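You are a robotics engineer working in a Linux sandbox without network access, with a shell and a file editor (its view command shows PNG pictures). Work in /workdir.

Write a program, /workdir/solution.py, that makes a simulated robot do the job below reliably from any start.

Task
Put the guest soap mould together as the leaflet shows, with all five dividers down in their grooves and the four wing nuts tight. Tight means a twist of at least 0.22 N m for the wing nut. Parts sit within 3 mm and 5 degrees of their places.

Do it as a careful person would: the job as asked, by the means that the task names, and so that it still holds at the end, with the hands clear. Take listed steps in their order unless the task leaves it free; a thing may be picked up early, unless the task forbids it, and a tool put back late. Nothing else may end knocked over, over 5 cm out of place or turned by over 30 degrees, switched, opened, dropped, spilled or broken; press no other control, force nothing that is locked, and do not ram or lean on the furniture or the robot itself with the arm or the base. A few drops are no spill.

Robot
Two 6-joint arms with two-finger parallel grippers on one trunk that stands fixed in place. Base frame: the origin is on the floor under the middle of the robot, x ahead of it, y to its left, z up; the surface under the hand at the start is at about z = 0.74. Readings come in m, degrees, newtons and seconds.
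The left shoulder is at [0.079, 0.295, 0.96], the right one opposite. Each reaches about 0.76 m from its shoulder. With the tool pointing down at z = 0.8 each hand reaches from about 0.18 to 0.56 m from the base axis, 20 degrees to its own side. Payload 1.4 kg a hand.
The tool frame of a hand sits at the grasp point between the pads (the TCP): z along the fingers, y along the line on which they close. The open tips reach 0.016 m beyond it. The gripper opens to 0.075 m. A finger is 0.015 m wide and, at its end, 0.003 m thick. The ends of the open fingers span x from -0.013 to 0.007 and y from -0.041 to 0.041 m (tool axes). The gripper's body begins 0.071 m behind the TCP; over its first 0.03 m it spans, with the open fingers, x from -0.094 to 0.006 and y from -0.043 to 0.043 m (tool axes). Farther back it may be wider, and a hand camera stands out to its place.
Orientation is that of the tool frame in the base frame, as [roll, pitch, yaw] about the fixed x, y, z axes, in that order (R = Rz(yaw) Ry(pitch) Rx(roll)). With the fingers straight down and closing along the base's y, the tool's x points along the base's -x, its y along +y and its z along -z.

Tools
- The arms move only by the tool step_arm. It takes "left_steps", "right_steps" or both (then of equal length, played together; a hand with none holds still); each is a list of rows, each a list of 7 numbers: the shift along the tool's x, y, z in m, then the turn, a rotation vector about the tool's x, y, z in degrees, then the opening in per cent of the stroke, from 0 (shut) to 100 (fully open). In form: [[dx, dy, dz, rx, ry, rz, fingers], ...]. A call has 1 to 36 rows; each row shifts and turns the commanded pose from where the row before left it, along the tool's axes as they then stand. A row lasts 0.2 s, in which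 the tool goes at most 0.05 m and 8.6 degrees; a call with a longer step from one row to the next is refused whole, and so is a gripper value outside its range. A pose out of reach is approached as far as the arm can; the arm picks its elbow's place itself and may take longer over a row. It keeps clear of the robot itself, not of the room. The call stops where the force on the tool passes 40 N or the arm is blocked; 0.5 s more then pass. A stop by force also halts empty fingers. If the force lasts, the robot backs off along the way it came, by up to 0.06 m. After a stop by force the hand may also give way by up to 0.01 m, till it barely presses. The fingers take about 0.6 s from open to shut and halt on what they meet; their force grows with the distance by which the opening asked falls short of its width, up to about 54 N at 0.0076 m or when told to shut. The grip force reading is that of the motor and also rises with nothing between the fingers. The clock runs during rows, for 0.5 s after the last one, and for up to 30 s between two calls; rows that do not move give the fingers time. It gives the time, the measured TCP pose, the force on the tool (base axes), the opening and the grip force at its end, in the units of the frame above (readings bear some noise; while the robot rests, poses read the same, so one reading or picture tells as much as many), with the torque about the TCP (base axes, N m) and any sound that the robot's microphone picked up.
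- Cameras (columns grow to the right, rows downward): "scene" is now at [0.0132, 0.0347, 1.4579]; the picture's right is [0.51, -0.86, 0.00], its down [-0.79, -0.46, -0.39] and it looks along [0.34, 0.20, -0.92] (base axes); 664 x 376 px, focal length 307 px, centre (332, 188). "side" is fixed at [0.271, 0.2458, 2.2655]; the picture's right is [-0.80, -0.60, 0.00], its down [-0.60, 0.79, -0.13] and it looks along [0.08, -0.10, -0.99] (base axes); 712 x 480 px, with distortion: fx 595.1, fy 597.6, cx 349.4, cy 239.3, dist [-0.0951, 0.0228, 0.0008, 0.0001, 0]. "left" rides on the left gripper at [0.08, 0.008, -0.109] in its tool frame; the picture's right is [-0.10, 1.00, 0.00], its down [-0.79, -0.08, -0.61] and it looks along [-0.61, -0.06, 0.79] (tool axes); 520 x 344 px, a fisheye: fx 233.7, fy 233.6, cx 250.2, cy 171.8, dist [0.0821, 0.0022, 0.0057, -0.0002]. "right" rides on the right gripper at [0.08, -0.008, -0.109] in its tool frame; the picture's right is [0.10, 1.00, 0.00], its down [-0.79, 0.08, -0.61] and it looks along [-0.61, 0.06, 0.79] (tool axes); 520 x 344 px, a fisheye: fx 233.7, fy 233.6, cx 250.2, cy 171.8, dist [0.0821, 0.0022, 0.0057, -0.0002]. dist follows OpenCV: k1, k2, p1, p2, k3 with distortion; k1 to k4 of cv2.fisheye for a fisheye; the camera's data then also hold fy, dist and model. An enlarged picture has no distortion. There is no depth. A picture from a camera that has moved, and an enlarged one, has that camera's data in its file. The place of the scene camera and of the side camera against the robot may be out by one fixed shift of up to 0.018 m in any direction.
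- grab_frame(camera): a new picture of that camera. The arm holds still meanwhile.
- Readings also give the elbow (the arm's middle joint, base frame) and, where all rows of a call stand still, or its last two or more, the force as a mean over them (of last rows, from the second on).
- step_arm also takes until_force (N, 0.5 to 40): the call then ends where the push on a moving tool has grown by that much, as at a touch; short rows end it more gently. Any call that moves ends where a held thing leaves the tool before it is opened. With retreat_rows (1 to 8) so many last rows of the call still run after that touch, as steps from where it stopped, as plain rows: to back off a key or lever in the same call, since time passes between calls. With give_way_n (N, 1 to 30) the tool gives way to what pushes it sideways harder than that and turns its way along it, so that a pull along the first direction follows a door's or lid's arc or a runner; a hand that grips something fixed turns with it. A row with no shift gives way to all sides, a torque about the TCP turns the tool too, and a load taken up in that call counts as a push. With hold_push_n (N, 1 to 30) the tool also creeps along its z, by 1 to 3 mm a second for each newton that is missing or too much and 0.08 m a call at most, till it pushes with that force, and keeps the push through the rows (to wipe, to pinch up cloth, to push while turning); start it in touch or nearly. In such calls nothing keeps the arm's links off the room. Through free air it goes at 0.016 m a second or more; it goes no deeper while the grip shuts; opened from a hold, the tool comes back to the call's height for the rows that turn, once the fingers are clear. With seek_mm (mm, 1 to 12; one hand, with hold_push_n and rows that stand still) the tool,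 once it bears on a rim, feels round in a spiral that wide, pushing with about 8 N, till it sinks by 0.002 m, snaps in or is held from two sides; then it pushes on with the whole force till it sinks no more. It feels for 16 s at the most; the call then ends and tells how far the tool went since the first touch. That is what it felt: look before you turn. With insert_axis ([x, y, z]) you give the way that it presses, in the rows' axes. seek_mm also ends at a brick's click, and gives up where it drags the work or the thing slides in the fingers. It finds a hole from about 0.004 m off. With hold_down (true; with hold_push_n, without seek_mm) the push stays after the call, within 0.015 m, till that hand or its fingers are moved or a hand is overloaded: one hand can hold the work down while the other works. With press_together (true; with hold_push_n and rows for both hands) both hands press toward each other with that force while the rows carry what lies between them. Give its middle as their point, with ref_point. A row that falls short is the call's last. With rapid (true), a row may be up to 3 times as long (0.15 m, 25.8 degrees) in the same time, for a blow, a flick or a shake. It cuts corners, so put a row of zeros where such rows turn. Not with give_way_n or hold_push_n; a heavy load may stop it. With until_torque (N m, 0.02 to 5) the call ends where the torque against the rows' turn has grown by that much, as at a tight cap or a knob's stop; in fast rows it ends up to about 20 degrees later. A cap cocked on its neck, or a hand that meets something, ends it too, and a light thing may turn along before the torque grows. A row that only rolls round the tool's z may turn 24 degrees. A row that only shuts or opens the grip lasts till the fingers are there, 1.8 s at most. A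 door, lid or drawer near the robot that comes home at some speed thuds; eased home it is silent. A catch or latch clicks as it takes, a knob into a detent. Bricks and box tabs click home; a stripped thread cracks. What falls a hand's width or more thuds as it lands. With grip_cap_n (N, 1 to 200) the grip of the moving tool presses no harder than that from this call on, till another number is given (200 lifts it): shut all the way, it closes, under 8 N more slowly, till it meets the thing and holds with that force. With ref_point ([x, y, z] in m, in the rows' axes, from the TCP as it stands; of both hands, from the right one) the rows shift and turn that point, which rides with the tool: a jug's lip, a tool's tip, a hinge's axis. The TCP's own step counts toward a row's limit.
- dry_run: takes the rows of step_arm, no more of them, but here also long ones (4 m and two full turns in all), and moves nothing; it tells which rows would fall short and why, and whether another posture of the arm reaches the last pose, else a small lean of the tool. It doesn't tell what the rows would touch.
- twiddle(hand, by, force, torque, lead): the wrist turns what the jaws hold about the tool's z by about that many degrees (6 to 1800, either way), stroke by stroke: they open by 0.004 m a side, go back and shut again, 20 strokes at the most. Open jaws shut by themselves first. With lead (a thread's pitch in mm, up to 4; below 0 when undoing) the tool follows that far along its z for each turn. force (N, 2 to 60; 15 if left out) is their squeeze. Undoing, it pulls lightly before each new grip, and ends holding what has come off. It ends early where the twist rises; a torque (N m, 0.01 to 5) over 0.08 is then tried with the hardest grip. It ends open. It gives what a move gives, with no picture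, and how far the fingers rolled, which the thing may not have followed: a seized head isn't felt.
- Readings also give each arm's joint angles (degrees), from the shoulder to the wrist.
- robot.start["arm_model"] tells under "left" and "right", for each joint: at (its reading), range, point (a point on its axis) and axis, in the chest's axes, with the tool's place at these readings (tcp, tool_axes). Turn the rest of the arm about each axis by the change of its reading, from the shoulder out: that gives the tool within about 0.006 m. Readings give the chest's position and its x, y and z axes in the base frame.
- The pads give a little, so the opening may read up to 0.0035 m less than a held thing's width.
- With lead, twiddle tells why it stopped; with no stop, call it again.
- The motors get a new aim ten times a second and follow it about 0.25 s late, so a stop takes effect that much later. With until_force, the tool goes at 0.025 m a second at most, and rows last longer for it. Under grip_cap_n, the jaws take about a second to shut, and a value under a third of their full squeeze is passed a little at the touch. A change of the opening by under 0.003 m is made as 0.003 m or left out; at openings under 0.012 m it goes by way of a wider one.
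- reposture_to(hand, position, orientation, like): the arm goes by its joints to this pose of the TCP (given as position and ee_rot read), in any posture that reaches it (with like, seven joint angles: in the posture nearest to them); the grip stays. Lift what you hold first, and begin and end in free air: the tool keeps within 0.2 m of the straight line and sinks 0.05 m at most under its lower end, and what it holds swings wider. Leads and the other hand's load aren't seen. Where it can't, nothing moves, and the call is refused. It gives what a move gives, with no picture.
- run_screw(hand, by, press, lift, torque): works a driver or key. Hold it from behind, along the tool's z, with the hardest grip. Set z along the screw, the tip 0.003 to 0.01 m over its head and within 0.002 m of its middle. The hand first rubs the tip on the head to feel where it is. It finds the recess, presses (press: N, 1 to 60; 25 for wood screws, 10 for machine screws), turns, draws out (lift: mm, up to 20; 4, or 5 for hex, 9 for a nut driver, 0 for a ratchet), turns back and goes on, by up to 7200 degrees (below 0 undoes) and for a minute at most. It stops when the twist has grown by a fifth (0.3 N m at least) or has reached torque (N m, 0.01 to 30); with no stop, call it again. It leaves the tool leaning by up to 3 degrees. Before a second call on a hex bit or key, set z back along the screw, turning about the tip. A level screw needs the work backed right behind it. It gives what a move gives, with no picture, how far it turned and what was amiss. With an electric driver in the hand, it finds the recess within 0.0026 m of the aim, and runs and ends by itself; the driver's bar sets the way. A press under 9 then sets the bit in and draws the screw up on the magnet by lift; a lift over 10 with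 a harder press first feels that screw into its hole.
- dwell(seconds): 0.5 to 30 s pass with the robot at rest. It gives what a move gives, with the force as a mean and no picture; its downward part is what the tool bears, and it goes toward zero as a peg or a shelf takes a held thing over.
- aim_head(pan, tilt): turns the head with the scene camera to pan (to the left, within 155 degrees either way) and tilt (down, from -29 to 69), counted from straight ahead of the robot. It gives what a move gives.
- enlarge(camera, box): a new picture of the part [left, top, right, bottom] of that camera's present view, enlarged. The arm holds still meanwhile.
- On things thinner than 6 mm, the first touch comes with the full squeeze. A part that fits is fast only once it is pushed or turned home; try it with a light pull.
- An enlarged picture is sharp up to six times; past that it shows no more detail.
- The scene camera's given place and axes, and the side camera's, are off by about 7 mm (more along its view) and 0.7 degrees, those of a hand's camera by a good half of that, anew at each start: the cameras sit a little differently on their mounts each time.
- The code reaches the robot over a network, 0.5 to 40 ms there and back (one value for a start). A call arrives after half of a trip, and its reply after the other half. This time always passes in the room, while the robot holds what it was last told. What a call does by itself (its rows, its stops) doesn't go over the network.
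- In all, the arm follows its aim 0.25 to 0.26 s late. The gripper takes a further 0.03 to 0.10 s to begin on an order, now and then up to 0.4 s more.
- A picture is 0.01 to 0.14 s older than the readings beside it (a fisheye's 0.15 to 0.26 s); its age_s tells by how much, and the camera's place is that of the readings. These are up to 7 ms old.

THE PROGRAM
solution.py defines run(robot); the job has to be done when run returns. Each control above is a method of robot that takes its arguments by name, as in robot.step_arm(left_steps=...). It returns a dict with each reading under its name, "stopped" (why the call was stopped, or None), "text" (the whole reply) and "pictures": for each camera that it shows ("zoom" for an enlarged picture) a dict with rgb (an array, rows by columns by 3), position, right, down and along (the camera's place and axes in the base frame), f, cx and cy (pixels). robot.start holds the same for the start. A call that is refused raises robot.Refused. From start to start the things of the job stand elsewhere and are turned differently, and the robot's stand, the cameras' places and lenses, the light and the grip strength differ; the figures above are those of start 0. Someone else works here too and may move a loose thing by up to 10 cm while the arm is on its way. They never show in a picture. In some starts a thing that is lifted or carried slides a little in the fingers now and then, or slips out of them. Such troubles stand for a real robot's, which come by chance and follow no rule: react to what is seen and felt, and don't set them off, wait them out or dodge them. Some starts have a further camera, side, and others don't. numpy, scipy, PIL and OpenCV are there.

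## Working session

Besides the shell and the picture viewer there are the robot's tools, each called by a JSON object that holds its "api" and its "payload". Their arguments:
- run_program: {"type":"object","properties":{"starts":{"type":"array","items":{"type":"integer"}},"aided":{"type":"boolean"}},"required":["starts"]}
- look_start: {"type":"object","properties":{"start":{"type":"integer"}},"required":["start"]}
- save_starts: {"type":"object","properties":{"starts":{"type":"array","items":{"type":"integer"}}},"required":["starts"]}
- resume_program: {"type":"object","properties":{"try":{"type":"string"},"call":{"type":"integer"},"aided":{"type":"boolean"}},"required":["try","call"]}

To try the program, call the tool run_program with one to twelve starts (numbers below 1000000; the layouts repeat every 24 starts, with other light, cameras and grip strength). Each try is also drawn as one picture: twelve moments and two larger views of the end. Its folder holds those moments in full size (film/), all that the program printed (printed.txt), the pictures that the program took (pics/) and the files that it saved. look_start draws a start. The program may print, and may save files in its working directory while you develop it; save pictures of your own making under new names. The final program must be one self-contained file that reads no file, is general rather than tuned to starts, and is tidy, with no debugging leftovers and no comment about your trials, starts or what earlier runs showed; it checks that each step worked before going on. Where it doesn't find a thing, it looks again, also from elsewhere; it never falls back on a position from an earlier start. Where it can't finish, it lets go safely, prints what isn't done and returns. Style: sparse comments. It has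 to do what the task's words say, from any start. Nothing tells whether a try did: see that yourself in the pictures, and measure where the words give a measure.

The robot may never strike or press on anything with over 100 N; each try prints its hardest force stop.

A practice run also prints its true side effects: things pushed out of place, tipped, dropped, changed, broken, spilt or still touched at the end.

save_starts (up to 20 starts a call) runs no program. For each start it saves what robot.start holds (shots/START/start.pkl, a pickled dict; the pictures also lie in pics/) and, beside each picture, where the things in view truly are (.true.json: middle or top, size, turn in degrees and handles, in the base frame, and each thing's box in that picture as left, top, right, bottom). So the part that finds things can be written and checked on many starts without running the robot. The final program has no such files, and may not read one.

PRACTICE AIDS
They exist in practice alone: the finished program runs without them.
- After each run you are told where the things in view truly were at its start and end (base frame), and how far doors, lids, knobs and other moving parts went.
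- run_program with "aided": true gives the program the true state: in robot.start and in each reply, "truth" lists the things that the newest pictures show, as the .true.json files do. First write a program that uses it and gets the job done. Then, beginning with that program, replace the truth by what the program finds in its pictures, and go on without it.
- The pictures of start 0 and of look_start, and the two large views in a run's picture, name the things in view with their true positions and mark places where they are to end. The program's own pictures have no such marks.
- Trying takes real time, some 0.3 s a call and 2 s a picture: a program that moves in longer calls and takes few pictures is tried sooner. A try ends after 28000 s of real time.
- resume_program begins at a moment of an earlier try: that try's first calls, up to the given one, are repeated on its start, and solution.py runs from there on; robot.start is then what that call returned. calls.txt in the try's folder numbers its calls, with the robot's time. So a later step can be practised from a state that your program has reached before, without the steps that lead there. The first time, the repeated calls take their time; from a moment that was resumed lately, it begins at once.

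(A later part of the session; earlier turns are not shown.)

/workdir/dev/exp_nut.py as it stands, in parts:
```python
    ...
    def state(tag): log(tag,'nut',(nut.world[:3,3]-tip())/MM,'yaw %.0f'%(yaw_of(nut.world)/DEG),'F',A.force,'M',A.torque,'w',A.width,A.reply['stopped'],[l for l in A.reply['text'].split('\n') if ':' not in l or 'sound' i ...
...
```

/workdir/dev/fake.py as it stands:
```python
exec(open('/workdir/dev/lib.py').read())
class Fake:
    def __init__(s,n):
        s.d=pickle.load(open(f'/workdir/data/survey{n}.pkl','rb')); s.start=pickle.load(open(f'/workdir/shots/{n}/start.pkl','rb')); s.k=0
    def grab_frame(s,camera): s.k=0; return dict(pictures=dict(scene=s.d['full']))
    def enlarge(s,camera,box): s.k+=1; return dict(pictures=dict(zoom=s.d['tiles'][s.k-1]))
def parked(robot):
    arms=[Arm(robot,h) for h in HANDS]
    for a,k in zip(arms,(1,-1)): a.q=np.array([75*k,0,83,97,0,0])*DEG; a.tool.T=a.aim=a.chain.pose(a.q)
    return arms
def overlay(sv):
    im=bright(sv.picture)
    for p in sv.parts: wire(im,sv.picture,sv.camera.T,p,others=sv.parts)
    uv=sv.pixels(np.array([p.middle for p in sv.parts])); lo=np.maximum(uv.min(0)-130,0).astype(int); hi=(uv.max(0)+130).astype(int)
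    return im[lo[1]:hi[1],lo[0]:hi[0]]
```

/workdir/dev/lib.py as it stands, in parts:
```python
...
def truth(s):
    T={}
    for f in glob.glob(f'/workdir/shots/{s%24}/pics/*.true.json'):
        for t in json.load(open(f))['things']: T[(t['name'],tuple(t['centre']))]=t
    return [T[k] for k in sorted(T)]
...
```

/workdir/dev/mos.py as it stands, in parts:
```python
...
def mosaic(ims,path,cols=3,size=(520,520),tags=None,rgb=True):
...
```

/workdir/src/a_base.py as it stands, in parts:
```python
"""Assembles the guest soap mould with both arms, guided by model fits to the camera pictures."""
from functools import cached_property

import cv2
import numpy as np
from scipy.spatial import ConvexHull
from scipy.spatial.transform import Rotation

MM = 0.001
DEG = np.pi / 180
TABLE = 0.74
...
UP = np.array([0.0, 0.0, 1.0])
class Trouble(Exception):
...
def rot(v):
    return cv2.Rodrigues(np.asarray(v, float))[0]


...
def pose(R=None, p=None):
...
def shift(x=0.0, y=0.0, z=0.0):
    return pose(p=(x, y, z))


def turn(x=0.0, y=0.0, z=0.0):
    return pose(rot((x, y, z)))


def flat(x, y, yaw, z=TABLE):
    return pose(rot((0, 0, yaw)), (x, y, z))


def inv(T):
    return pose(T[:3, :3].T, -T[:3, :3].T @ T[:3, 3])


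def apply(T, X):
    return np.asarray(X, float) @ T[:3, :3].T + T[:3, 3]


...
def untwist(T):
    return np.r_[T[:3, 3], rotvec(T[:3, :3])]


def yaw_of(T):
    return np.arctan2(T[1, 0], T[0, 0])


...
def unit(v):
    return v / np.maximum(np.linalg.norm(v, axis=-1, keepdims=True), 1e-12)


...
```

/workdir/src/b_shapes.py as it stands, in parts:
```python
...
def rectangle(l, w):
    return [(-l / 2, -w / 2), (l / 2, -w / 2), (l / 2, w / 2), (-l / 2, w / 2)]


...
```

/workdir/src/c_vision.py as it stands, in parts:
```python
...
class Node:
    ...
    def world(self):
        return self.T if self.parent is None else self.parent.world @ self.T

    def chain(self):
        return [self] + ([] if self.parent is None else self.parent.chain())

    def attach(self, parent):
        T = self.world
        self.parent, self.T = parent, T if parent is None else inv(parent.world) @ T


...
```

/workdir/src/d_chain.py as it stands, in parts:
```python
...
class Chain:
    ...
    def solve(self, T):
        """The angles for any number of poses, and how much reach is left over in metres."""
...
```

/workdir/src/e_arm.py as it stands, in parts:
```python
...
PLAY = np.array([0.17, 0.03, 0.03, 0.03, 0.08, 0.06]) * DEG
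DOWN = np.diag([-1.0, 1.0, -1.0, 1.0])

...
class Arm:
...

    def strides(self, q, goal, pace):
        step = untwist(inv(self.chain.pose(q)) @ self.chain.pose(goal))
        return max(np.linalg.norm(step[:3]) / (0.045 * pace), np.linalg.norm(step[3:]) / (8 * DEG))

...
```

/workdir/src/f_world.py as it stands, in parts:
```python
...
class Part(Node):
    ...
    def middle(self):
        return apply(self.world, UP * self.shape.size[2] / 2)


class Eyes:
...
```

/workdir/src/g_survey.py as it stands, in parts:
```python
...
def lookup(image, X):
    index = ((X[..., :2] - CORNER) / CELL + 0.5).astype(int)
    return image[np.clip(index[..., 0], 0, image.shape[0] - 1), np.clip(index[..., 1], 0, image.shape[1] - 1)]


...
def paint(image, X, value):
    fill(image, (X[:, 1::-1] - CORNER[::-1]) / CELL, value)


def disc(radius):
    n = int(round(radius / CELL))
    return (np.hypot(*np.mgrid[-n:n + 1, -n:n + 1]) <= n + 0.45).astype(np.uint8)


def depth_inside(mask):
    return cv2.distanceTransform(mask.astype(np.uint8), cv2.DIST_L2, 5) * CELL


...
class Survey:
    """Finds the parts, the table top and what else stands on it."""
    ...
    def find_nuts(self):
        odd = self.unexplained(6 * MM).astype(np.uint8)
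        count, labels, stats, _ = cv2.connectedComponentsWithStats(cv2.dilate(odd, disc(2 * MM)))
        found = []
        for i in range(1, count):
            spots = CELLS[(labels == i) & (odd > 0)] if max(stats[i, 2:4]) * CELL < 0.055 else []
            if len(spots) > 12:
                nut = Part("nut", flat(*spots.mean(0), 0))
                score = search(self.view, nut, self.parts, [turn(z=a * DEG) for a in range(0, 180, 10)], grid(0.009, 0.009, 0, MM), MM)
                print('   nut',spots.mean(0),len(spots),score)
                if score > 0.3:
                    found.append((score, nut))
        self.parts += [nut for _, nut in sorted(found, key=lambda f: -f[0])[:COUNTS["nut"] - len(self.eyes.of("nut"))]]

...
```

View /workdir/pics/a.png

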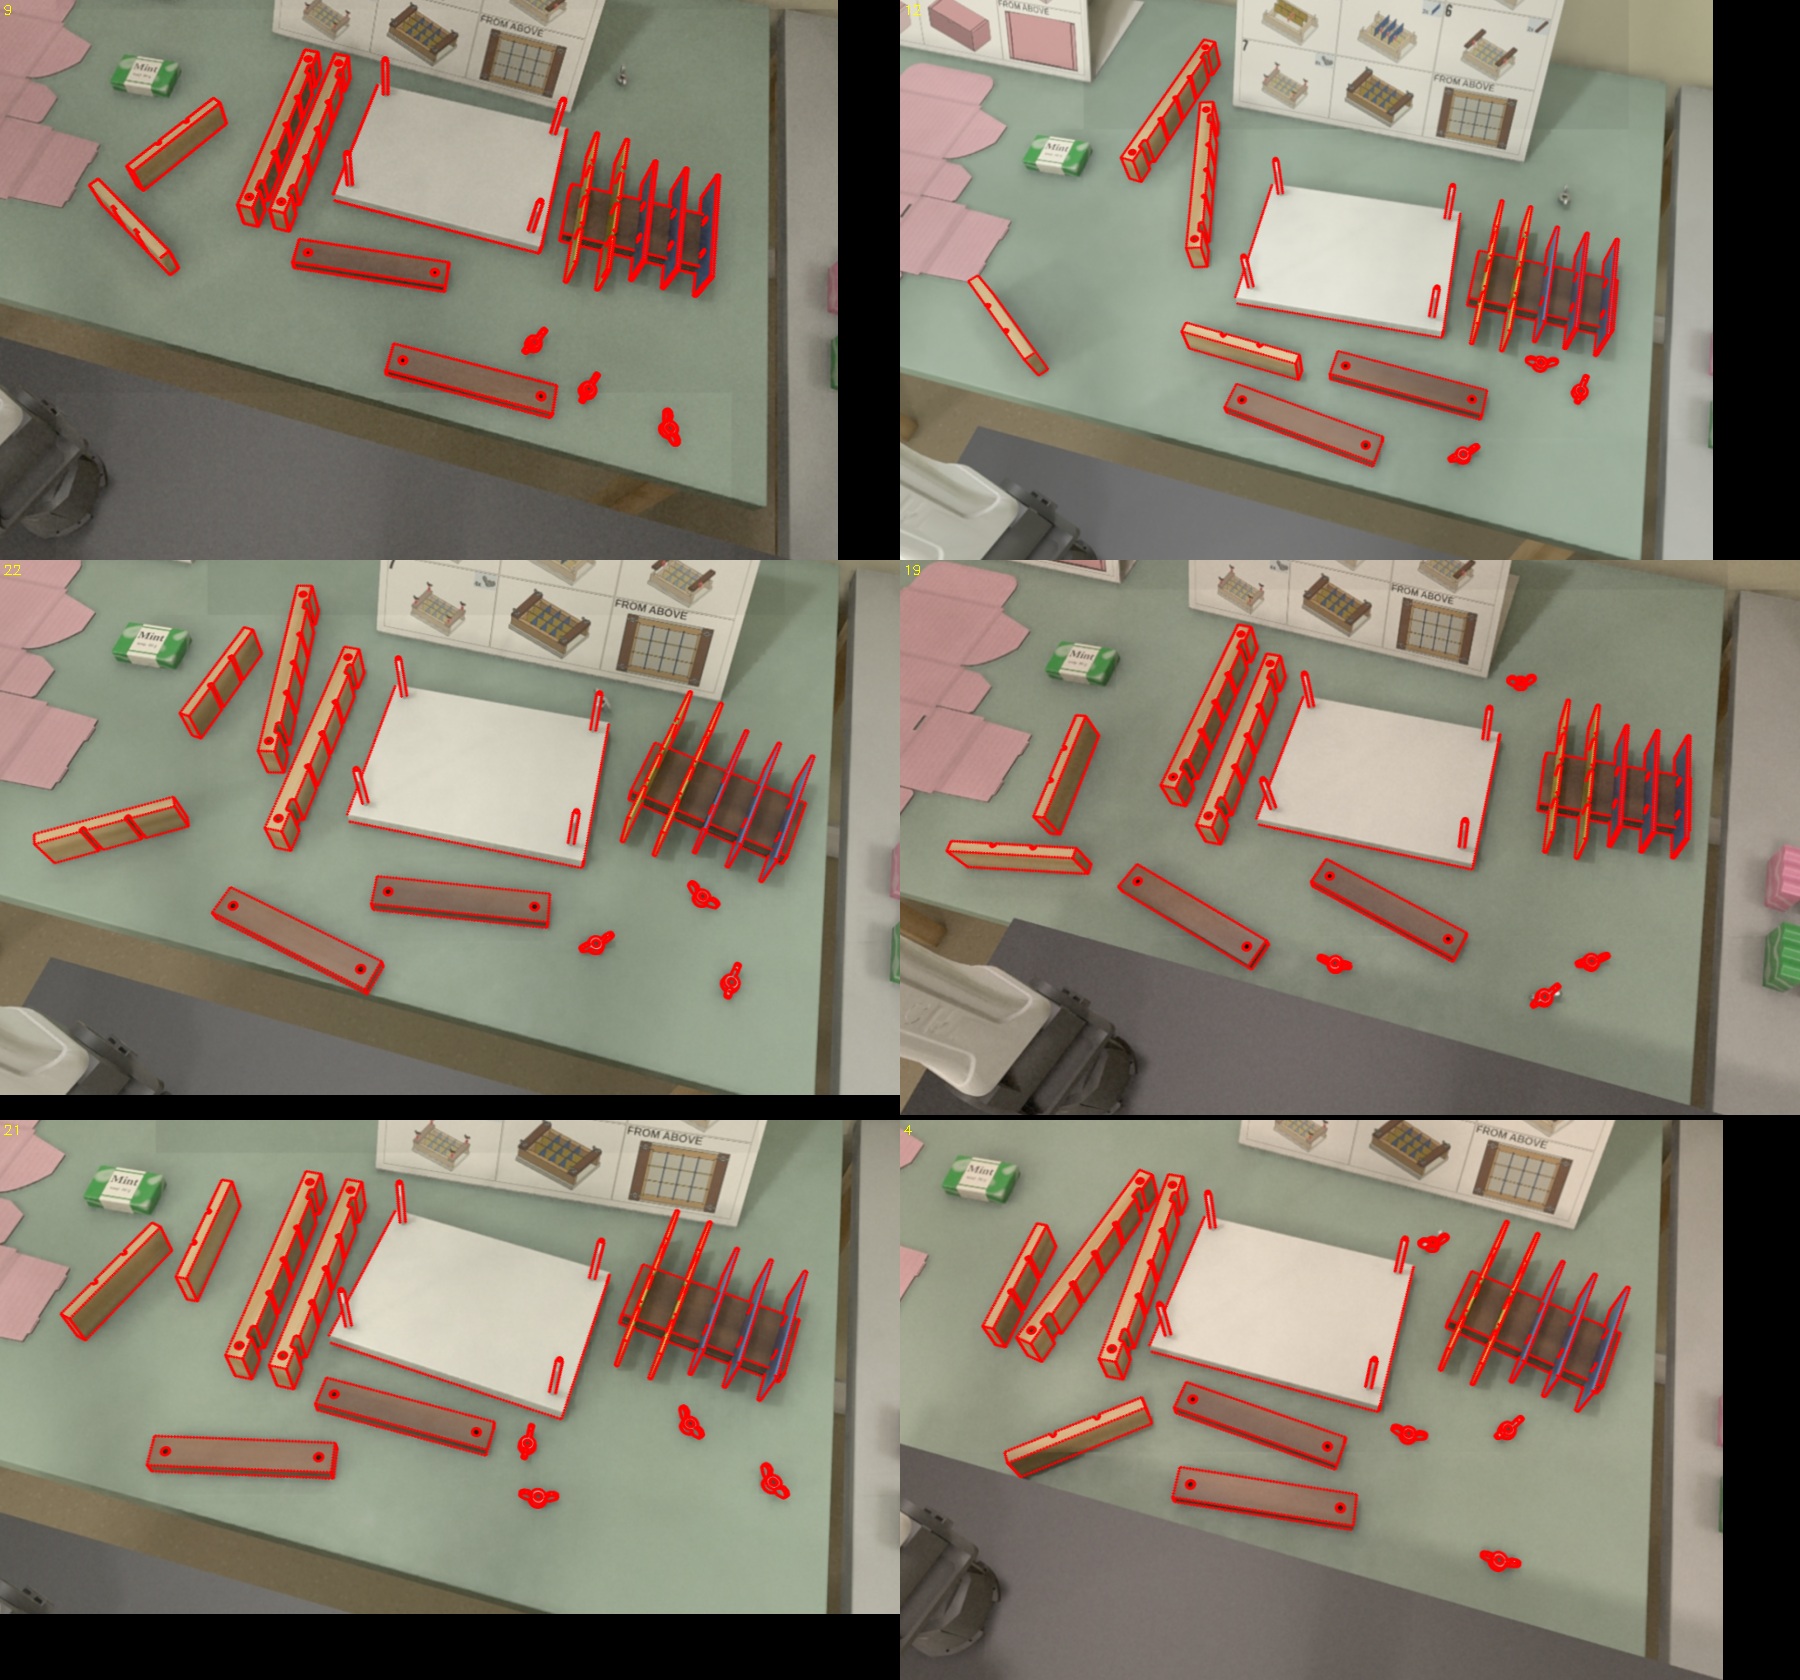

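```bash
cd /workdir; python3 - <<'E'
p='/workdir/src/g_survey.py'; s=open(p).read()
s=s.replace("                print('   nut',spots.mean(0),len(spots),score)\n                if score > 0.3:\n                    found.append((score, nut))","                if score > 0.24:\n                    found.append((score + min(len(spots), 50) / 200, nut))")
open(p,'w').write(s)
p='/workdir/src/e_arm.py'; s=open(p).read()
s=s.replace('''    def strides(self''','''    def effort(self, T):
        """A cost for any number of poses: small well inside the arm's range, infinite outside it."""
        T = T.copy()
        T[..., :3, 3] -= self.calibration.state[17:20]
        q, spare = self.chain.solve(T)
        q = q - self.calibration.state[:6]
        room = np.minimum(q - self.chain.limits[:, 0], np.minimum(self.chain.limits[:, 1], FOLDED) - q).min(-1)
        cost = 1.5 * np.clip(1 - spare / 0.035, 0, 1) ** 2 + np.clip(1 - room / (16 * DEG), 0, 1) ** 2
        return np.where((spare > 0.004) & (room > 4 * DEG), cost, np.inf)

    def strides(self''').replace("DOWN = np","FOLDED = np.array([180, 180, 145, 180, 180, 180]) * DEG\nDOWN = np")
open(p,'w').write(s)
E
cat > src/h_plan.py <<'E'


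# ---------------------------------------------------------------- planning

def lattice(solid, spacing=9 * MM):
    """Points on the faces of a solid with eight corners."""
    X = solid.corners.reshape(2, 2, 2, 3)
    for _ in range(3):
        X = np.moveaxis(np.linspace(X[0], X[1], 2 + int(np.linalg.norm(X[1] - X[0], axis=-1).max() / spacing)), 0, 2)
    X[1:-1, 1:-1, 1:-1] = np.nan
    return X[np.isfinite(X[..., 0])]


@lru_cache(None)
def hand_skin(opening):
    lens = unit(lattice(box(-1, 1, -1, 1, -1, 1), 0.45)) * 0.022 + (0.08, 0, -0.109)
    points = [lens + (0, y, 0) for y in (-0.008, 0.008)] + [lattice(box(-0.094, 0.006, -0.045, 0.045, -0.069, -0.068))]
    points += [lattice(box(-0.09, 0.03, -0.045, 0.045, -0.2, -0.11), 0.03)]
    points += [lattice(solid) + (0, side * opening / 2, 0) for side in (-1, 1) for solid in FINGERS[side].solids[:3]]
    points = np.vstack(points)
    return points[np.unique((points / 0.005).round(), axis=0, return_index=True)[1]]


def spread(T, points):
    return points @ T[..., :3, :3].swapaxes(-1, -2) + T[..., None, :3, 3]


class Ground:
    """The height of everything that the hand must keep clear of."""

    def __init__(self, clutter, parts):
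        height = np.full(clutter.shape, TABLE, np.float32)
        for X in sorted((apply(p.world, s.corners) for p in parts for s in p.shape.solids), key=lambda X: X[:, 2].max()):
            paint(height, X, X[:, 2].max())
        self.heights = {0: np.maximum(height, clutter)}

    def gap(self, T, points, margin):
        if margin not in self.heights:
            self.heights[margin] = cv2.dilate(self.heights[0], disc(margin))
        X = spread(T, points)
        return (X[..., 2] - lookup(self.heights[margin], X)).min(-1)

    def crowding(self, T, points):
        return np.where(self.gap(T, points, 2 * MM) < 0, np.inf, sum(0.6 * (self.gap(T, points, m * MM) < 0) for m in (6, 12)))


class Grasps:
    """Tool poses in a part's frame: the fingertips at `along` toward the camera's side and at `height`, leaning by `leans`."""

    def __init__(self, thickness, places, leans, yaws=(0, 180), tips=(0,), fussy=1.0):
        self.thickness, self.tips = thickness * MM, np.array(tips) * DEG
        rows = [(along, max(height, 1.6 + 5 * np.sin(-lean * DEG)), lean, yaw) for along, height in places for lean in leans for yaw in yaws]
        self.poses = np.array([turn(z=yaw * DEG) @ shift(-along * MM, 0, height * MM) @ DOWN @ turn(y=lean * DEG) @ shift(z=-TIP)
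                               for along, height, lean, yaw in rows])
        self.along, _, self.lean, _ = np.array(rows).T
        self.costs = fussy * (((self.along - 8) / 45) ** 2 + ((self.lean + 8) / 25) ** 2)

    def opening(self, kind, tip=0.0):
        return round(self.thickness + (0.018 if kind in ("nut", "stud") else 0.012) + 1.8 * SHAPES.get(kind, PALM).size[2] * np.sin(abs(tip)), 3)


def both_ways(offsets, height):
    return [(k * x, height) for x in offsets for k in ((1, -1) if x else (1,))]


LEANS = (15, 0, -10, -18, -26, -34, -42)
TIPS = (0, 10, -10, 20, -20, 28, -28, 34, -34)
GRASPS = dict(long=Grasps(18, both_ways((0, 18, 35, 55, 72), 20), LEANS, tips=TIPS[:5]),
              short=Grasps(12, both_ways((0, 12, 32, 46), 22), LEANS, tips=TIPS),
              yellow=Grasps(3.2, both_ways((14, 26, 58, 70), 33), LEANS),
              blue=Grasps(3.2, both_ways((0, 7, 36, 44, 52), 34), LEANS),
              bar=Grasps(30, both_ways((0, 10, 38, 52), 3), LEANS),
              nut=Grasps(14.6, [(0, 0), (12.5, 8)], (0, -12, -20, -28, -36, -42, -48), tips=TIPS[:5]),
              stud=Grasps(6, [(0, 0)], (0, -15, -28, -38), range(0, 360, 20), fussy=0.3))

STUDS = [np.array([x, y, STUD_TOP]) for x in (-STUD_X, STUD_X) for y in (-STUD_Y, STUD_Y)]
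SLOTS = dict(long=[flat(0, -STUD_Y, 0, PLATE), flat(0, STUD_Y, np.pi, PLATE)],
             short=[flat(k * END_X, 0, k * np.pi / 2, PLATE) for k in (-1, 1)],
             yellow=[flat(0, k * CELL_Y, 0, PLATE) for k in (-1, 1)],
             blue=[flat(k * CELL_X, 0, np.pi / 2, PLATE) for k in (0, -1, 1)],
             bar=[flat(k * STUD_X, 0, np.pi / 2, PLATE + WALL_H) for k in (-1, 1)],
             nut=[flat(x, y, 0, PLATE + WALL_H + BAR_H) for x, y, _ in STUDS])
ENTRY = dict(long=STUD_TOP - PLATE, short=WALL_H, yellow=WALL_H, blue=SHAPES["yellow"].size[2],
             bar=STUD_TOP - PLATE - WALL_H, nut=STUD_TOP - PLATE - WALL_H - BAR_H)
RELAY = 3.0


def approaches(kind):
    """For each way round that a part may sit in its slot, the poses that the arm must manage with it."""
    above = shift(z=ENTRY[kind] + 0.012)
    if kind == "nut":
        return np.array([[above @ turn(z=a * DEG)] + [turn(z=(a - b) * DEG) for b in range(0, 181, 45)] for a in range(0, 180, 12)])
    return np.array([[turn(z=a), above @ turn(z=a)] for a in ((0,) if kind in WALLS else (0, np.pi))])


def flats(x, y, yaw):
    T = np.tile(np.eye(4), np.shape(x) + (1, 1))
    T[..., 0, 0] = T[..., 1, 1] = np.cos(yaw)
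    T[..., 1, 0], T[..., 0, 1] = np.sin(yaw), -np.sin(yaw)
    T[..., 0, 3], T[..., 1, 3], T[..., 2, 3] = x, y, TABLE
    return T


def outline(kind):
    length, width, _ = SHAPES[kind].size / 2
    return lattice(box(-length, length, -width, width, 0.001, 0.001), 0.012)[::2]


class Move:
    """One arm takes a part with a grasp, tipped if need be, and sets it down at a pose."""

    def __init__(self, cost, part, arm, grasp, tip, goal, slot=None):
        self.cost, self.part, self.arm, self.grasp, self.tip, self.goal, self.slot = cost, part, arm, grasp, tip, goal, slot


class Planner:
    def __init__(self, arms, survey):
        self.arms, self.survey, self.parts = arms, survey, survey.parts

    def ground(self, *without):
        return Ground(self.survey.clutter, [p for p in self.parts if p not in without])

    def stances(self, kind, poses, ground=None, tip=0.0, which=slice(None)):
        """Costs by arm, case and grasp of holding a part at all the poses of a case."""
        T = poses[..., None, :, :, :] @ GRASPS[kind].poses[which, None]
        costs = np.array([arm.effort(T).max(-1) for arm in self.arms])
        if ground:
            ok = np.isfinite(costs).any(0)
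            checked = T[ok][:, slice(None) if kind == "nut" else slice(1)]
            costs[:, ok] += ground.crowding(checked, hand_skin(GRASPS[kind].opening(kind, tip))).max(-1)
        return costs

    def picks(self, part, ground):
        """Costs by arm and grasp of taking the part from where it is, and by how much it must be tipped."""
        grasps, costs = GRASPS[part.kind], []
        for tip in grasps.tips:
            T = part.world @ turn(x=tip)
            costs.append(self.stances(part.kind, np.array([T, shift(z=0.025) @ T]), ground, tip) + abs(tip) / (8 * DEG) + (tip != 0))
        return np.min(costs, 0) + 0.3 * grasps.costs, grasps.tips[np.argmin(costs, 0)]

    def fittings(self, kind, slots, ground=None):
        """Costs by arm, slot, way round and grasp of putting a part into slots."""
        grasps = GRASPS[kind]
        which = np.flatnonzero((grasps.lean > -35) & ((grasps.along == 0) | (kind != "nut")))
        poses = slots[..., None, None, :, :] @ approaches(kind)
        costs = np.full((2,) + poses.shape[:-3] + grasps.costs.shape, np.inf)
        costs[..., which] = self.stances(kind, poses, ground, which=which) + grasps.costs[which]
        return costs

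    def options(self, kind, picks, fittings):
        """The cost of each slot for a part, directly or by way of the table."""
        direct = (picks.reshape((2,) + (1,) * (fittings.ndim - 2) + (-1,)) + fittings).min((0, -1, -2))
        return direct if kind in DIVIDERS else np.minimum(direct, picks.min() + fittings.min((0, -1, -2)) + RELAY)

    def next_move(self, parts, slots):
        """Shares the slots (a dict of poses) out among the parts, and plans the move that comes first."""
        kind, names = parts[0].kind, list(slots)
        picks = [self.picks(part, self.ground(part)) for part in parts]
        fittings = self.fittings(kind, np.array([slots[name] for name in names]), self.ground())
        table = np.minimum([self.options(kind, costs, fittings) for costs, _ in picks], 99)
        for i, j in sorted(zip(*linear_sum_assignment(table)), key=lambda pair: table[pair]):
            total = picks[i][0][:, None] + fittings[:, j]
            a, way, g = np.unravel_index(total.argmin(), total.shape)
            direct = Move(total.min(), parts[i], self.arms[a], g, picks[i][1][a, g], slots[names[j]] @ approaches(kind)[way, int(kind == "nut")], names[j])
            moves = [direct] if direct.cost <= table[i, j] + 1e-6 or kind in DIVIDERS else [direct, self.relay(parts[i], fittings[:, j].min(1))]
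            best = min(moves, key=lambda move: move.cost)
            if np.isfinite(best.cost):
                return best
        raise Trouble(f"no way to bring a {parts[0].shape.name} to its place")

    def relay(self, part, onward, keep_out=None):
        """Plans a move to a free spot from which the part can be taken with a grasp that is cheap in `onward`."""
        kind, ground = part.kind, self.ground(part)
        picks, tips = self.picks(part, ground)
        inland = depth_inside(self.survey.table)
        x, y, yaw = np.meshgrid(np.arange(0.2, 0.6, 0.015), np.arange(-0.45, 0.65, 0.015), np.arange(0, 360, 15 + 15 * (kind == "nut")) * DEG)
        spots = flats(*(v[lookup(inland, np.stack([x, y], -1)) > 0.03] for v in (x, y, yaw)))
        rim = outline(kind)
        spots = spots[ground.gap(spots, rim[::5], 0.014) > 0]
        spots = spots[(ground.gap(spots, rim, 0.014) > 0) & (lookup(inland, spread(spots, rim)).min(-1) > 0.012)]
        if keep_out is not None:
            spots = spots[~lookup(keep_out, spread(spots, rim)).any(-1)]
        extra = 2 * np.linalg.norm(spots[:, :2, 3] - part.middle[:2], axis=1) + RELAY + 0.7 * (ground.gap(spots, rim, 0.028) < 0)
        extra += 20 * np.maximum(0.06 - lookup(inland, spots[:, :3, 3]), 0)
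        legs = [(costs, np.unique(np.argsort(costs, 1)[:, :14])) for costs in (picks, onward + 0.3 * GRASPS[kind].costs)]

        def judge(spots, ground):
            cases = np.stack([spots, shift(z=0.03) @ spots], 1) if ground else spots[:, None]
            return [self.stances(kind, cases, ground, which=which) + costs[:, None, which] for costs, which in legs]

        order = np.argsort(extra)[:5000]
        order = order[np.argsort(extra[order] + sum(leg.min((0, 2)) for leg in judge(spots[order], None)))[:60]]
        if not len(order):
            return Move(np.inf, part, None, 0, 0, None)
        there, back = judge(spots[order], ground)
        total = extra[order] + there.min((0, 2)) + back.min((0, 2))
        k = total.argmin()
        a, g = np.unravel_index(there[:, k].argmin(), there[:, k].shape)
        return Move(total[k], part, self.arms[a], legs[0][1][g], tips[a, legs[0][1][g]], spots[order[k]])

    def convenience(self, places, todo):
        """What the rest of the job would cost with the base at each of these places."""
        total = np.zeros(len(places))
        for kind, (picks, slots) in sorted(todo.items(), key=lambda item: item[0] != "nut"):
            ok = np.isfinite(total)
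            fittings = self.fittings(kind, places[ok, None] @ np.array([SLOTS[kind][i] for i in slots]))
            if kind in ("nut", "bar") or not picks:
                total[ok] += fittings.min((0, -1, -2)).sum(-1)
            else:
                table = np.array([self.options(kind, costs, fittings) for costs in picks])
                total[ok] += (table.min(0).sum(-1) + table.min(-1).sum(0)) / 2 * (1.5 if kind in DIVIDERS else 1)
        return total

    def corridor(self, base, place):
        mask = np.zeros(self.survey.table.shape, np.uint8)
        paint(mask, np.vstack([apply(T, base.shape.solids[0].corners) for T in (base.world, place)]), 1)
        return cv2.dilate(mask, disc(0.016)) > 0

    def in_the_way(self, corridor, parts):
        return [p for p in parts if lookup(corridor, apply(p.world, p.shape.rows[::3, :3])).any()]

    def choose_place(self, base, loose, slots):
        """The best place for the base, and whether it is worth moving there."""
        todo = {kind: ([c for c in (self.picks(p, self.ground(*loose))[0] for p in loose if p.kind == kind) if np.isfinite(c.min())], free)
                for kind, free in slots.items() if free}
        fixed = self.ground(*[p for p in self.parts if p is base or p.parent is base or (p in loose and p.parent is None)])
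        inland, rim = depth_inside(self.survey.table), outline("base")
        (x, y), yaw = base.world[:2, 3], yaw_of(base.world)
        steps = np.meshgrid(np.arange(-0.26, 0.01, 0.01), np.arange(-0.14, 0.15, 0.02), np.arange(-20, 21, 10) * DEG)
        dx, dy, dyaw = (v.ravel() for v in steps)
        places = flats(x + dx, y + dy, yaw + dyaw)
        ok = lookup(inland, spread(places, rim)).min(-1) > 0.012
        for t in (0.35, 0.7, 1):
            ok &= fixed.gap(flats(x + t * dx, y + t * dy, yaw + t * dyaw), rim, 0.02 if t == 1 else 0.01) > 0
        places, costs = places[ok], (8 * np.hypot(dx, 2 * dy) + np.abs(dyaw) / (15 * DEG))[ok]
        costs += self.convenience(places, {"nut": ([], slots["nut"])})
        order = np.argsort(costs)[:250]
        order = order[np.isfinite(costs[order])]
        places, costs = places[order], costs[order] + self.convenience(places[order], {k: v for k, v in todo.items() if k != "nut"})
        for i in np.argsort(costs)[:80]:
            costs[i] += sum(1.5 if p.kind in WALLS else 0.8 for p in self.in_the_way(self.corridor(base, places[i]), loose)) - 100
        here = self.convenience(base.world[None], todo)[0]
        if not len(costs) or not np.isfinite(costs.min()):
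            return base.world, False
        return places[costs.argmin()], here > costs.min() + 100 + 2

    def next_drag(self, base, place):
        """A few pulls at studs are thought through, with the base pivoting like a trailer; the first is returned."""
        ground, blocked = self.ground(base), self.ground(base, *[p for p in self.parts if p.parent is base])
        inland, rim = depth_inside(self.survey.table), outline("base")
        rim = rim[np.abs(rim[:, :2] / rim[:, :2].max(0)).max(1) > 0.99]
        studs = np.array(STUDS) - (0, 0, 0.018)
        margin = 0.006 if blocked.gap(base.world, rim, 0.008) > 0 else 0.0

        def remaining(T):
            return np.linalg.norm(apply(T, studs) - apply(place, studs), axis=1).mean()

        beam, best = [(0.0, base.world, None)], (remaining(base.world) - 0.006, None)
        for _ in range(4):
            grown = []
            for spent, T, first in beam:
                for stud in sorted(studs, key=lambda s: apply(T, s)[0])[:2 + (remaining(T) < 0.04)]:
                    start, way = apply(T, stud), apply(place, stud) - apply(T, stud)
                    for angle, length in product((0, 0.45, -0.45), {min(v, 1.1 * np.linalg.norm(way)) for v in (0.025, 0.05, 0.09)}):
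                        pull = rot(angle * UP) @ unit(way) * length
                        path = dragged(T, stud, pull)
                        if blocked.gap(path, rim, margin).min() < 0 or lookup(inland, spread(path, rim)).min() < 0.004:
                            continue
                        ends = np.array([pose(p=start), pose(p=start + pull), pose(p=start + 0.03 * UP)])
                        costs = self.stances("stud", ends, None if first else ground) + GRASPS["stud"].costs
                        a, g = np.unravel_index(costs.argmin(), costs.shape)
                        if np.isfinite(costs.min()):
                            grown.append((spent + 0.005 + 0.002 * costs.min(), path[-1], first or (self.arms[a], stud, g, pull)))
            beam = sorted(grown, key=lambda b: b[0] + remaining(b[1]))[:10]
            if beam and beam[0][0] + remaining(beam[0][1]) < best[0]:
                best = beam[0][0] + remaining(beam[0][1]), beam[0][2]
        return best[1]


def dragged(T, stud, pull, gyration=0.14, steps=5):
    """The poses of the base while a stud is pulled along a straight line."""
    centre, yaw, path = T[:2, 3].copy(), yaw_of(T), []
    for _ in range(steps):
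        lever = np.cross(UP, rot(yaw * UP) @ stud)[:2]
        force = np.linalg.solve(np.eye(2) + np.outer(lever, lever) / gyration ** 2, pull[:2] / steps)
        centre, yaw = centre + force, yaw + lever @ force / gyration ** 2
        path.append((*centre, yaw))
    return flats(*np.transpose(path))
E
python3 - <<'E'
p='/workdir/src/a_base.py'; s=open(p).read()
s=s.replace("from functools import cached_property\n","from functools import cached_property, lru_cache\nfrom itertools import product\n").replace("from scipy.spatial import ConvexHull\n","from scipy.optimize import linear_sum_assignment\nfrom scipy.spatial import ConvexHull\n")
open(p,'w').write(s)
E
cat > dev/t8.py <<'E'
exec(open('/workdir/dev/fake.py').read())
def setup(n):
    r=Fake(n); arms=parked(r); eyes=Eyes(r,arms); sv=Survey(eyes); P,sv.clutter,sv.table=pickle.load(open(f'/workdir/data/found{n}.pkl','rb'))
    eyes.parts+=[Part(k,T) for k,T in P]
    rack=eyes.of('rack')[0]
    for p in eyes.parts:
        if p.kind in DIVIDERS: p.attach(rack)
    th=[t for t in truth(n) if t['name']=='mould base'][0]; off=np.r_[eyes.of('base')[0].middle[:2]-th['centre'][:2],0]
    for a in arms: a.calibration.state[17:20]=off
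    return arms,eyes,sv,Planner(arms,sv)
def say(m):
    g=GRASPS[m.part.kind]; return '%s%s %s c%.1f dx%d l%d%s'%(m.part.kind,'>%d'%m.slot if m.slot is not None else ' RELAY',m.arm.hand[0],m.cost,g.along[m.grasp],g.lean[m.grasp],' tip%d'%round(m.tip/DEG) if m.tip else '')
def picture(pl):
    h=np.clip((pl.ground().heights[0]-TABLE)/0.12,0,1)**0.5*255; return np.dstack([h,pl.survey.table*80+h*0.5,h*0])[::-1,::-1][120:460,60:600].astype(np.uint8)
ims=[];N=list(map(int,sys.argv[2:]))
for n in N:
    arms,eyes,sv,pl=setup(n); base=eyes.of('base')[0]; out=[]; t0=time.time()
    loose=lambda:[p for p in eyes.parts if p.kind in SLOTS and p.slot is None]
    free=lambda:{k:[i for i in range(len(SLOTS[k])) if i not in [p.slot for p in eyes.of(k)]] for k in SLOTS}
    try:
        place,go=pl.choose_place(base,loose(),free()); out.append('base %s->%s %.0fs'%(np.r_[base.T[:2,3],yaw_of(base.T)/DEG],np.r_[place[:2,3],yaw_of(place)/DEG],time.time()-t0))
        cor=pl.corridor(base,place); t0=time.time()
        for p in pl.in_the_way(cor,loose()):
            m=pl.relay(p,pl.fittings(p.kind,place@np.array(SLOTS[p.kind])).min((1,2)),cv2.dilate(cor.astype(np.uint8),disc(0.014))>0)
            if not np.isfinite(m.cost): out.append('CANNOT CLEAR '+p.kind); continue
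            out.append('clear '+say(m)); p.T=m.goal
        for k in range(10):
            d=pl.next_drag(base,place)
            if d is None: break
            base.T=dragged(base.T,d[1],d[3])[-1]; out.append('%s%.0f(l%d)'%(d[0].hand[0].upper(),np.linalg.norm(d[3])/MM,GRASPS['stud'].lean[d[2]]))
        out.append('left %s'%(untwist(inv(place)@base.T)/U)[[0,1,5]]); ims.append(picture(pl))
        for kind in SLOTS:
            for k in range(10):
                ps=[p for p in loose() if p.kind==kind]
                if not ps: break
                m=pl.next_move(ps,{i:base.T@SLOTS[kind][i] for i in free()[kind]}); out.append(say(m))
                m.part.parent=None; m.part.T=m.goal; m.part.slot=m.slot
                if m.slot is not None: m.part.attach(base)
    except Trouble as e: out.append('TROUBLE %s'%e)
    print(n,'%.0fs'%(time.time()-t0),' | '.join(out),flush=True)
mosaic(ims,f'/workdir/pics/{sys.argv[1]}.png',cols=4,size=(430,270),tags=N)
E
(python3 dev/t7.py 0 1 2 3 4 5 6 7 8 9 10 11 > /tmp/a.txt & python3 dev/t7.py 12 13 14 15 16 17 18 19 20 21 22 23 > /tmp/b.txt; wait); cat /tmp/a.txt /tmp/b.txt | grep -v "n 17 miss \[\].*bad \[\]"; python3 dev/t8.py a 0 7
```

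```text
2 11.8s n 17 miss [] off [-16.57   0.23  -0.06] bad [('nut', 0, 0, -14)] cam [ 0.61 -0.36] 18
3 11.3s n 17 miss [] off [-12.89  -2.1   -0.3 ] bad [('nut', 1, 1, 25)] cam [-0.16 -0.23] 2
4 13.9s n 17 miss [] off [  5.77 -11.13  -0.43] bad [('nut', 0, -2, -29)] cam [-0.5   0.09] 22
8 10.7s n 17 miss [] off [-6.47 -6.01 -0.22] bad [('short', 5, 2, -1)] cam [ 0.66 -0.37] 19
14 11.2s n 17 miss [] off [-6.1  -3.67 -0.31] bad [('short', 6, 0, 0)] cam [-0.22 -0.06] 8
19 11.4s n 17 miss [] off [-6.35 -3.34  0.48] bad [('nut', 1, -1, 29)] cam [-0.52  0.43] 21
20 13.6s n 17 miss [] off [ 4.35 -0.11 -0.  ] bad [('nut', 0, -2, 17)] cam [-0.15 -0.05] 15Traceback (most recent call last):
  File "/workdir/dev/t8.py", line 21, in <module>
    place,go=pl.choose_place(base,loose(),free()); out.append('base %s->%s %.0fs'%(np.r_[base.T[:2,3],yaw_of(base.T)/DEG],np.r_[place[:2,3],yaw_of(place)/DEG],time.time()-t0))
             ~~~~~~~~~~~~~~~^^^^^^^^^^^^^^^^^^^^^
  File "/workdir/src/h_plan.py", line 227, in choose_place
    inland, rim = depth_inside(self.survey.table), outline("base")
                                                   ~~~~~~~^^^^^^^^
  File "/workdir/src/h_plan.py", line 106, in outline
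    return lattice(box(-length, length, -width, width, 0.001, 0.001), 0.012)[::2]
                   ~~~^^^^^^^^^^^^^^^^^^^^^^^^^^^^^^^^^^^^^^^^^^^^^^
  File "/workdir/src/b_shapes.py", line 41, in box
    return Solid([(x, y, z) for x in (x0, x1) for y in (y0, y1) for z in (z0, z1)])
  File "/workdir/src/b_shapes.py", line 25, in __init__
    self.planes = np.unique(ConvexHull(self.corners).equations.round(7), axis=0)
                            ~~~~~~~~~~^^^^^^^^^^^^^^
  File "scipy/spatial/_qhull.pyx", line 2492, in scipy.spatial._qhull.ConvexHull.__init__
  File "scipy/spatial/_qhull.pyx", line 356, in scipy.spatial._qhull._Qhull.__init__
scipy.spatial._qhull.QhullError: QH6154 Qhull precision error: Initial simplex is flat (facet 1 is coplanar with the interior point)

While executing:  | qhull i Qt
Options selected for Qhull 2020.2.r 2020/08/31:
  run-id 1563913754  incidence  Qtriangulate  _pre-merge  _zero-centrum
  _max-width 0.25  Error-roundoff 1.7e-16  _one-merge 1.2e-15
  _near-inside 6e-15  Visible-distance 3.4e-16  U-max-coplanar 3.4e-16
  Width-outside 6.8e-16  _wide-facet 2.1e-15  _maxoutside 1.4e-15

precision problems (corrected unless 'Q0' or an error)
      2 degenerate hyperplanes recomputed with gaussian elimination
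      2 nearly singular or axis-parallel hyperplanes
      2 zero divisors during back substitute
      3 zero divisors during gaussian elimination

The input to qhull appears to be less than 3 dimensional, or a
computation has overflowed.

Qhull could not construct a clearly convex simplex from points:
- p1(v4): -0.12 -0.088 0.001
- p2(v3): -0.12 0.088 0.001
- p4(v2):  0.12 -0.088 0.001
- p0(v1): -0.12 -0.088 0.001

The center point is coplanar with a facet, or a vertex is coplanar
with a neighboring facet.  The maximum round off error for
computing distances is 1.7e-16.  The center point, facets and distances
to the center point are as follows:

center point   -0.062   -0.044    0.001

facet p2 p4 p0 distance=    0
facet p1 p4 p0 distance= -0.044
facet p1 p2 p0 distance= -0.062
facet p1 p2 p4 distance=    0

These points either have a maximum or minimum x-coordinate, or
they maximize the determinant for k coordinates.  Trial points
are first selected from points that maximize a coordinate.

The min and max coordinates for each dimension are:
  0:    -0.124     0.124  difference= 0.248
  1:    -0.088     0.088  difference= 0.176
  2:     0.001     0.001  difference=    0

If the input should be full dimensional, you have several options that
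may determine an initial simplex:
  - use 'QJ'  to joggle the input and make it full dimensional
  - use 'QbB' to scale the points to the unit cube
  - use 'QR0' to randomly rotate the input for different maximum points
  - use 'Qs'  to search all points for the initial simplex
  - use 'En'  to specify a maximum roundoff error less than 1.7e-16.
  - trace execution with 'T3' to see the determinant for each point.

If the input is lower dimensional:
  - use 'QJ' to joggle the input and make it full dimensional
  - use 'Qbk:0Bk:0' to delete coordinate k from the input.  You should
    pick the coordinate with the least range.  The hull will have the
    correct topology.
  - determine the flat containing the points, rotate the points
    into a coordinate plane, and delete the other coordinates.
  - add one or more points to make the input full dimensional.
```

```bash
cd /workdir; python3 - <<'E'
p='/workdir/src/h_plan.py'; s=open(p).read()
s=s.replace('''    length, width, _ = SHAPES[kind].size / 2
    return lattice(box(-length, length, -width, width, 0.001, 0.001), 0.012)[::2]
''','''    corners = np.c_[rectangle(*SHAPES[kind].size[:2]), [0.001] * 4]
    return np.vstack([np.linspace(p, q, 1 + int(np.linalg.norm(q - p) / 0.012), False) for p, q in zip(corners, np.roll(corners, -1, 0))])
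''').replace('''        rim = rim[np.abs(rim[:, :2] / rim[:, :2].max(0)).max(1) > 0.99]
''','')
open(p,'w').write(s)
E
python3 dev/t8.py a 0 7 2>&1 | tail -20
```

```text
0 8s base [ 0.45  0.11 85.64]->[ 0.33  0.09 95.64] 12s | clear bar RELAY l c3.6 dx10 l-10 | clear bar RELAY r c3.6 dx10 l-10 | L90(l-15) | L87(l-15) | L50(l0) | left [-0.55  0.37 -0.53] | long>0 l c0.0 dx0 l-10 | long>1 l c0.2 dx0 l-18 | short>0 l c0.0 dx12 l-10 | short>1 l c0.0 dx12 l-10 | yellow>1 r c0.0 dx14 l-10 | yellow>0 r c0.1 dx14 l-10 | blue>1 r c0.6 dx0 l-10 | blue>0 r c0.7 dx0 l-10 | blue>2 r c1.1 dx0 l-18 | bar>0 r c0.0 dx0 l-10 | bar>1 l c0.6 dx0 l-10 | nut>0 r c0.7 dx0 l-12 | nut>1 r c0.8 dx0 l0 | nut>3 l c1.7 dx0 l0 | nut RELAY r c4.2 dx12 l-36 | nut>2 l c0.7 dx0 l-12
7 8s base [ 0.59  0.24 90.07]->[ 0.44  0.24 90.07] 12s | clear bar RELAY l c3.7 dx10 l-10 | clear bar RELAY l c3.7 dx10 l-10 | L25(l-15) | L90(l-15) | L25(l-15) | L90(l-15) | left [-0.71  0.49 -1.47] | long>0 l c0.1 dx18 l-10 | long>1 l c0.1 dx18 l-10 | short>0 l c0.0 dx12 l-10 | short RELAY l c3.2 dx12 l-18 | short>1 l c0.0 dx12 l-10 | yellow>0 l c0.2 dx14 l-18 | yellow>1 l c0.4 dx14 l-18 | blue>0 l c1.7 dx44 l-18 | blue>1 l c2.1 dx44 l-26 | blue>2 l c2.5 dx36 l-34 | bar>0 l c0.0 dx0 l-10 | bar>1 l c0.4 dx0 l-10 | nut>2 l c0.7 dx0 l-12 | nut>0 l c0.7 dx0 l-12 | nut>3 l c0.7 dx0 l-12 | nut>1 l c1.6 dx0 l0
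```

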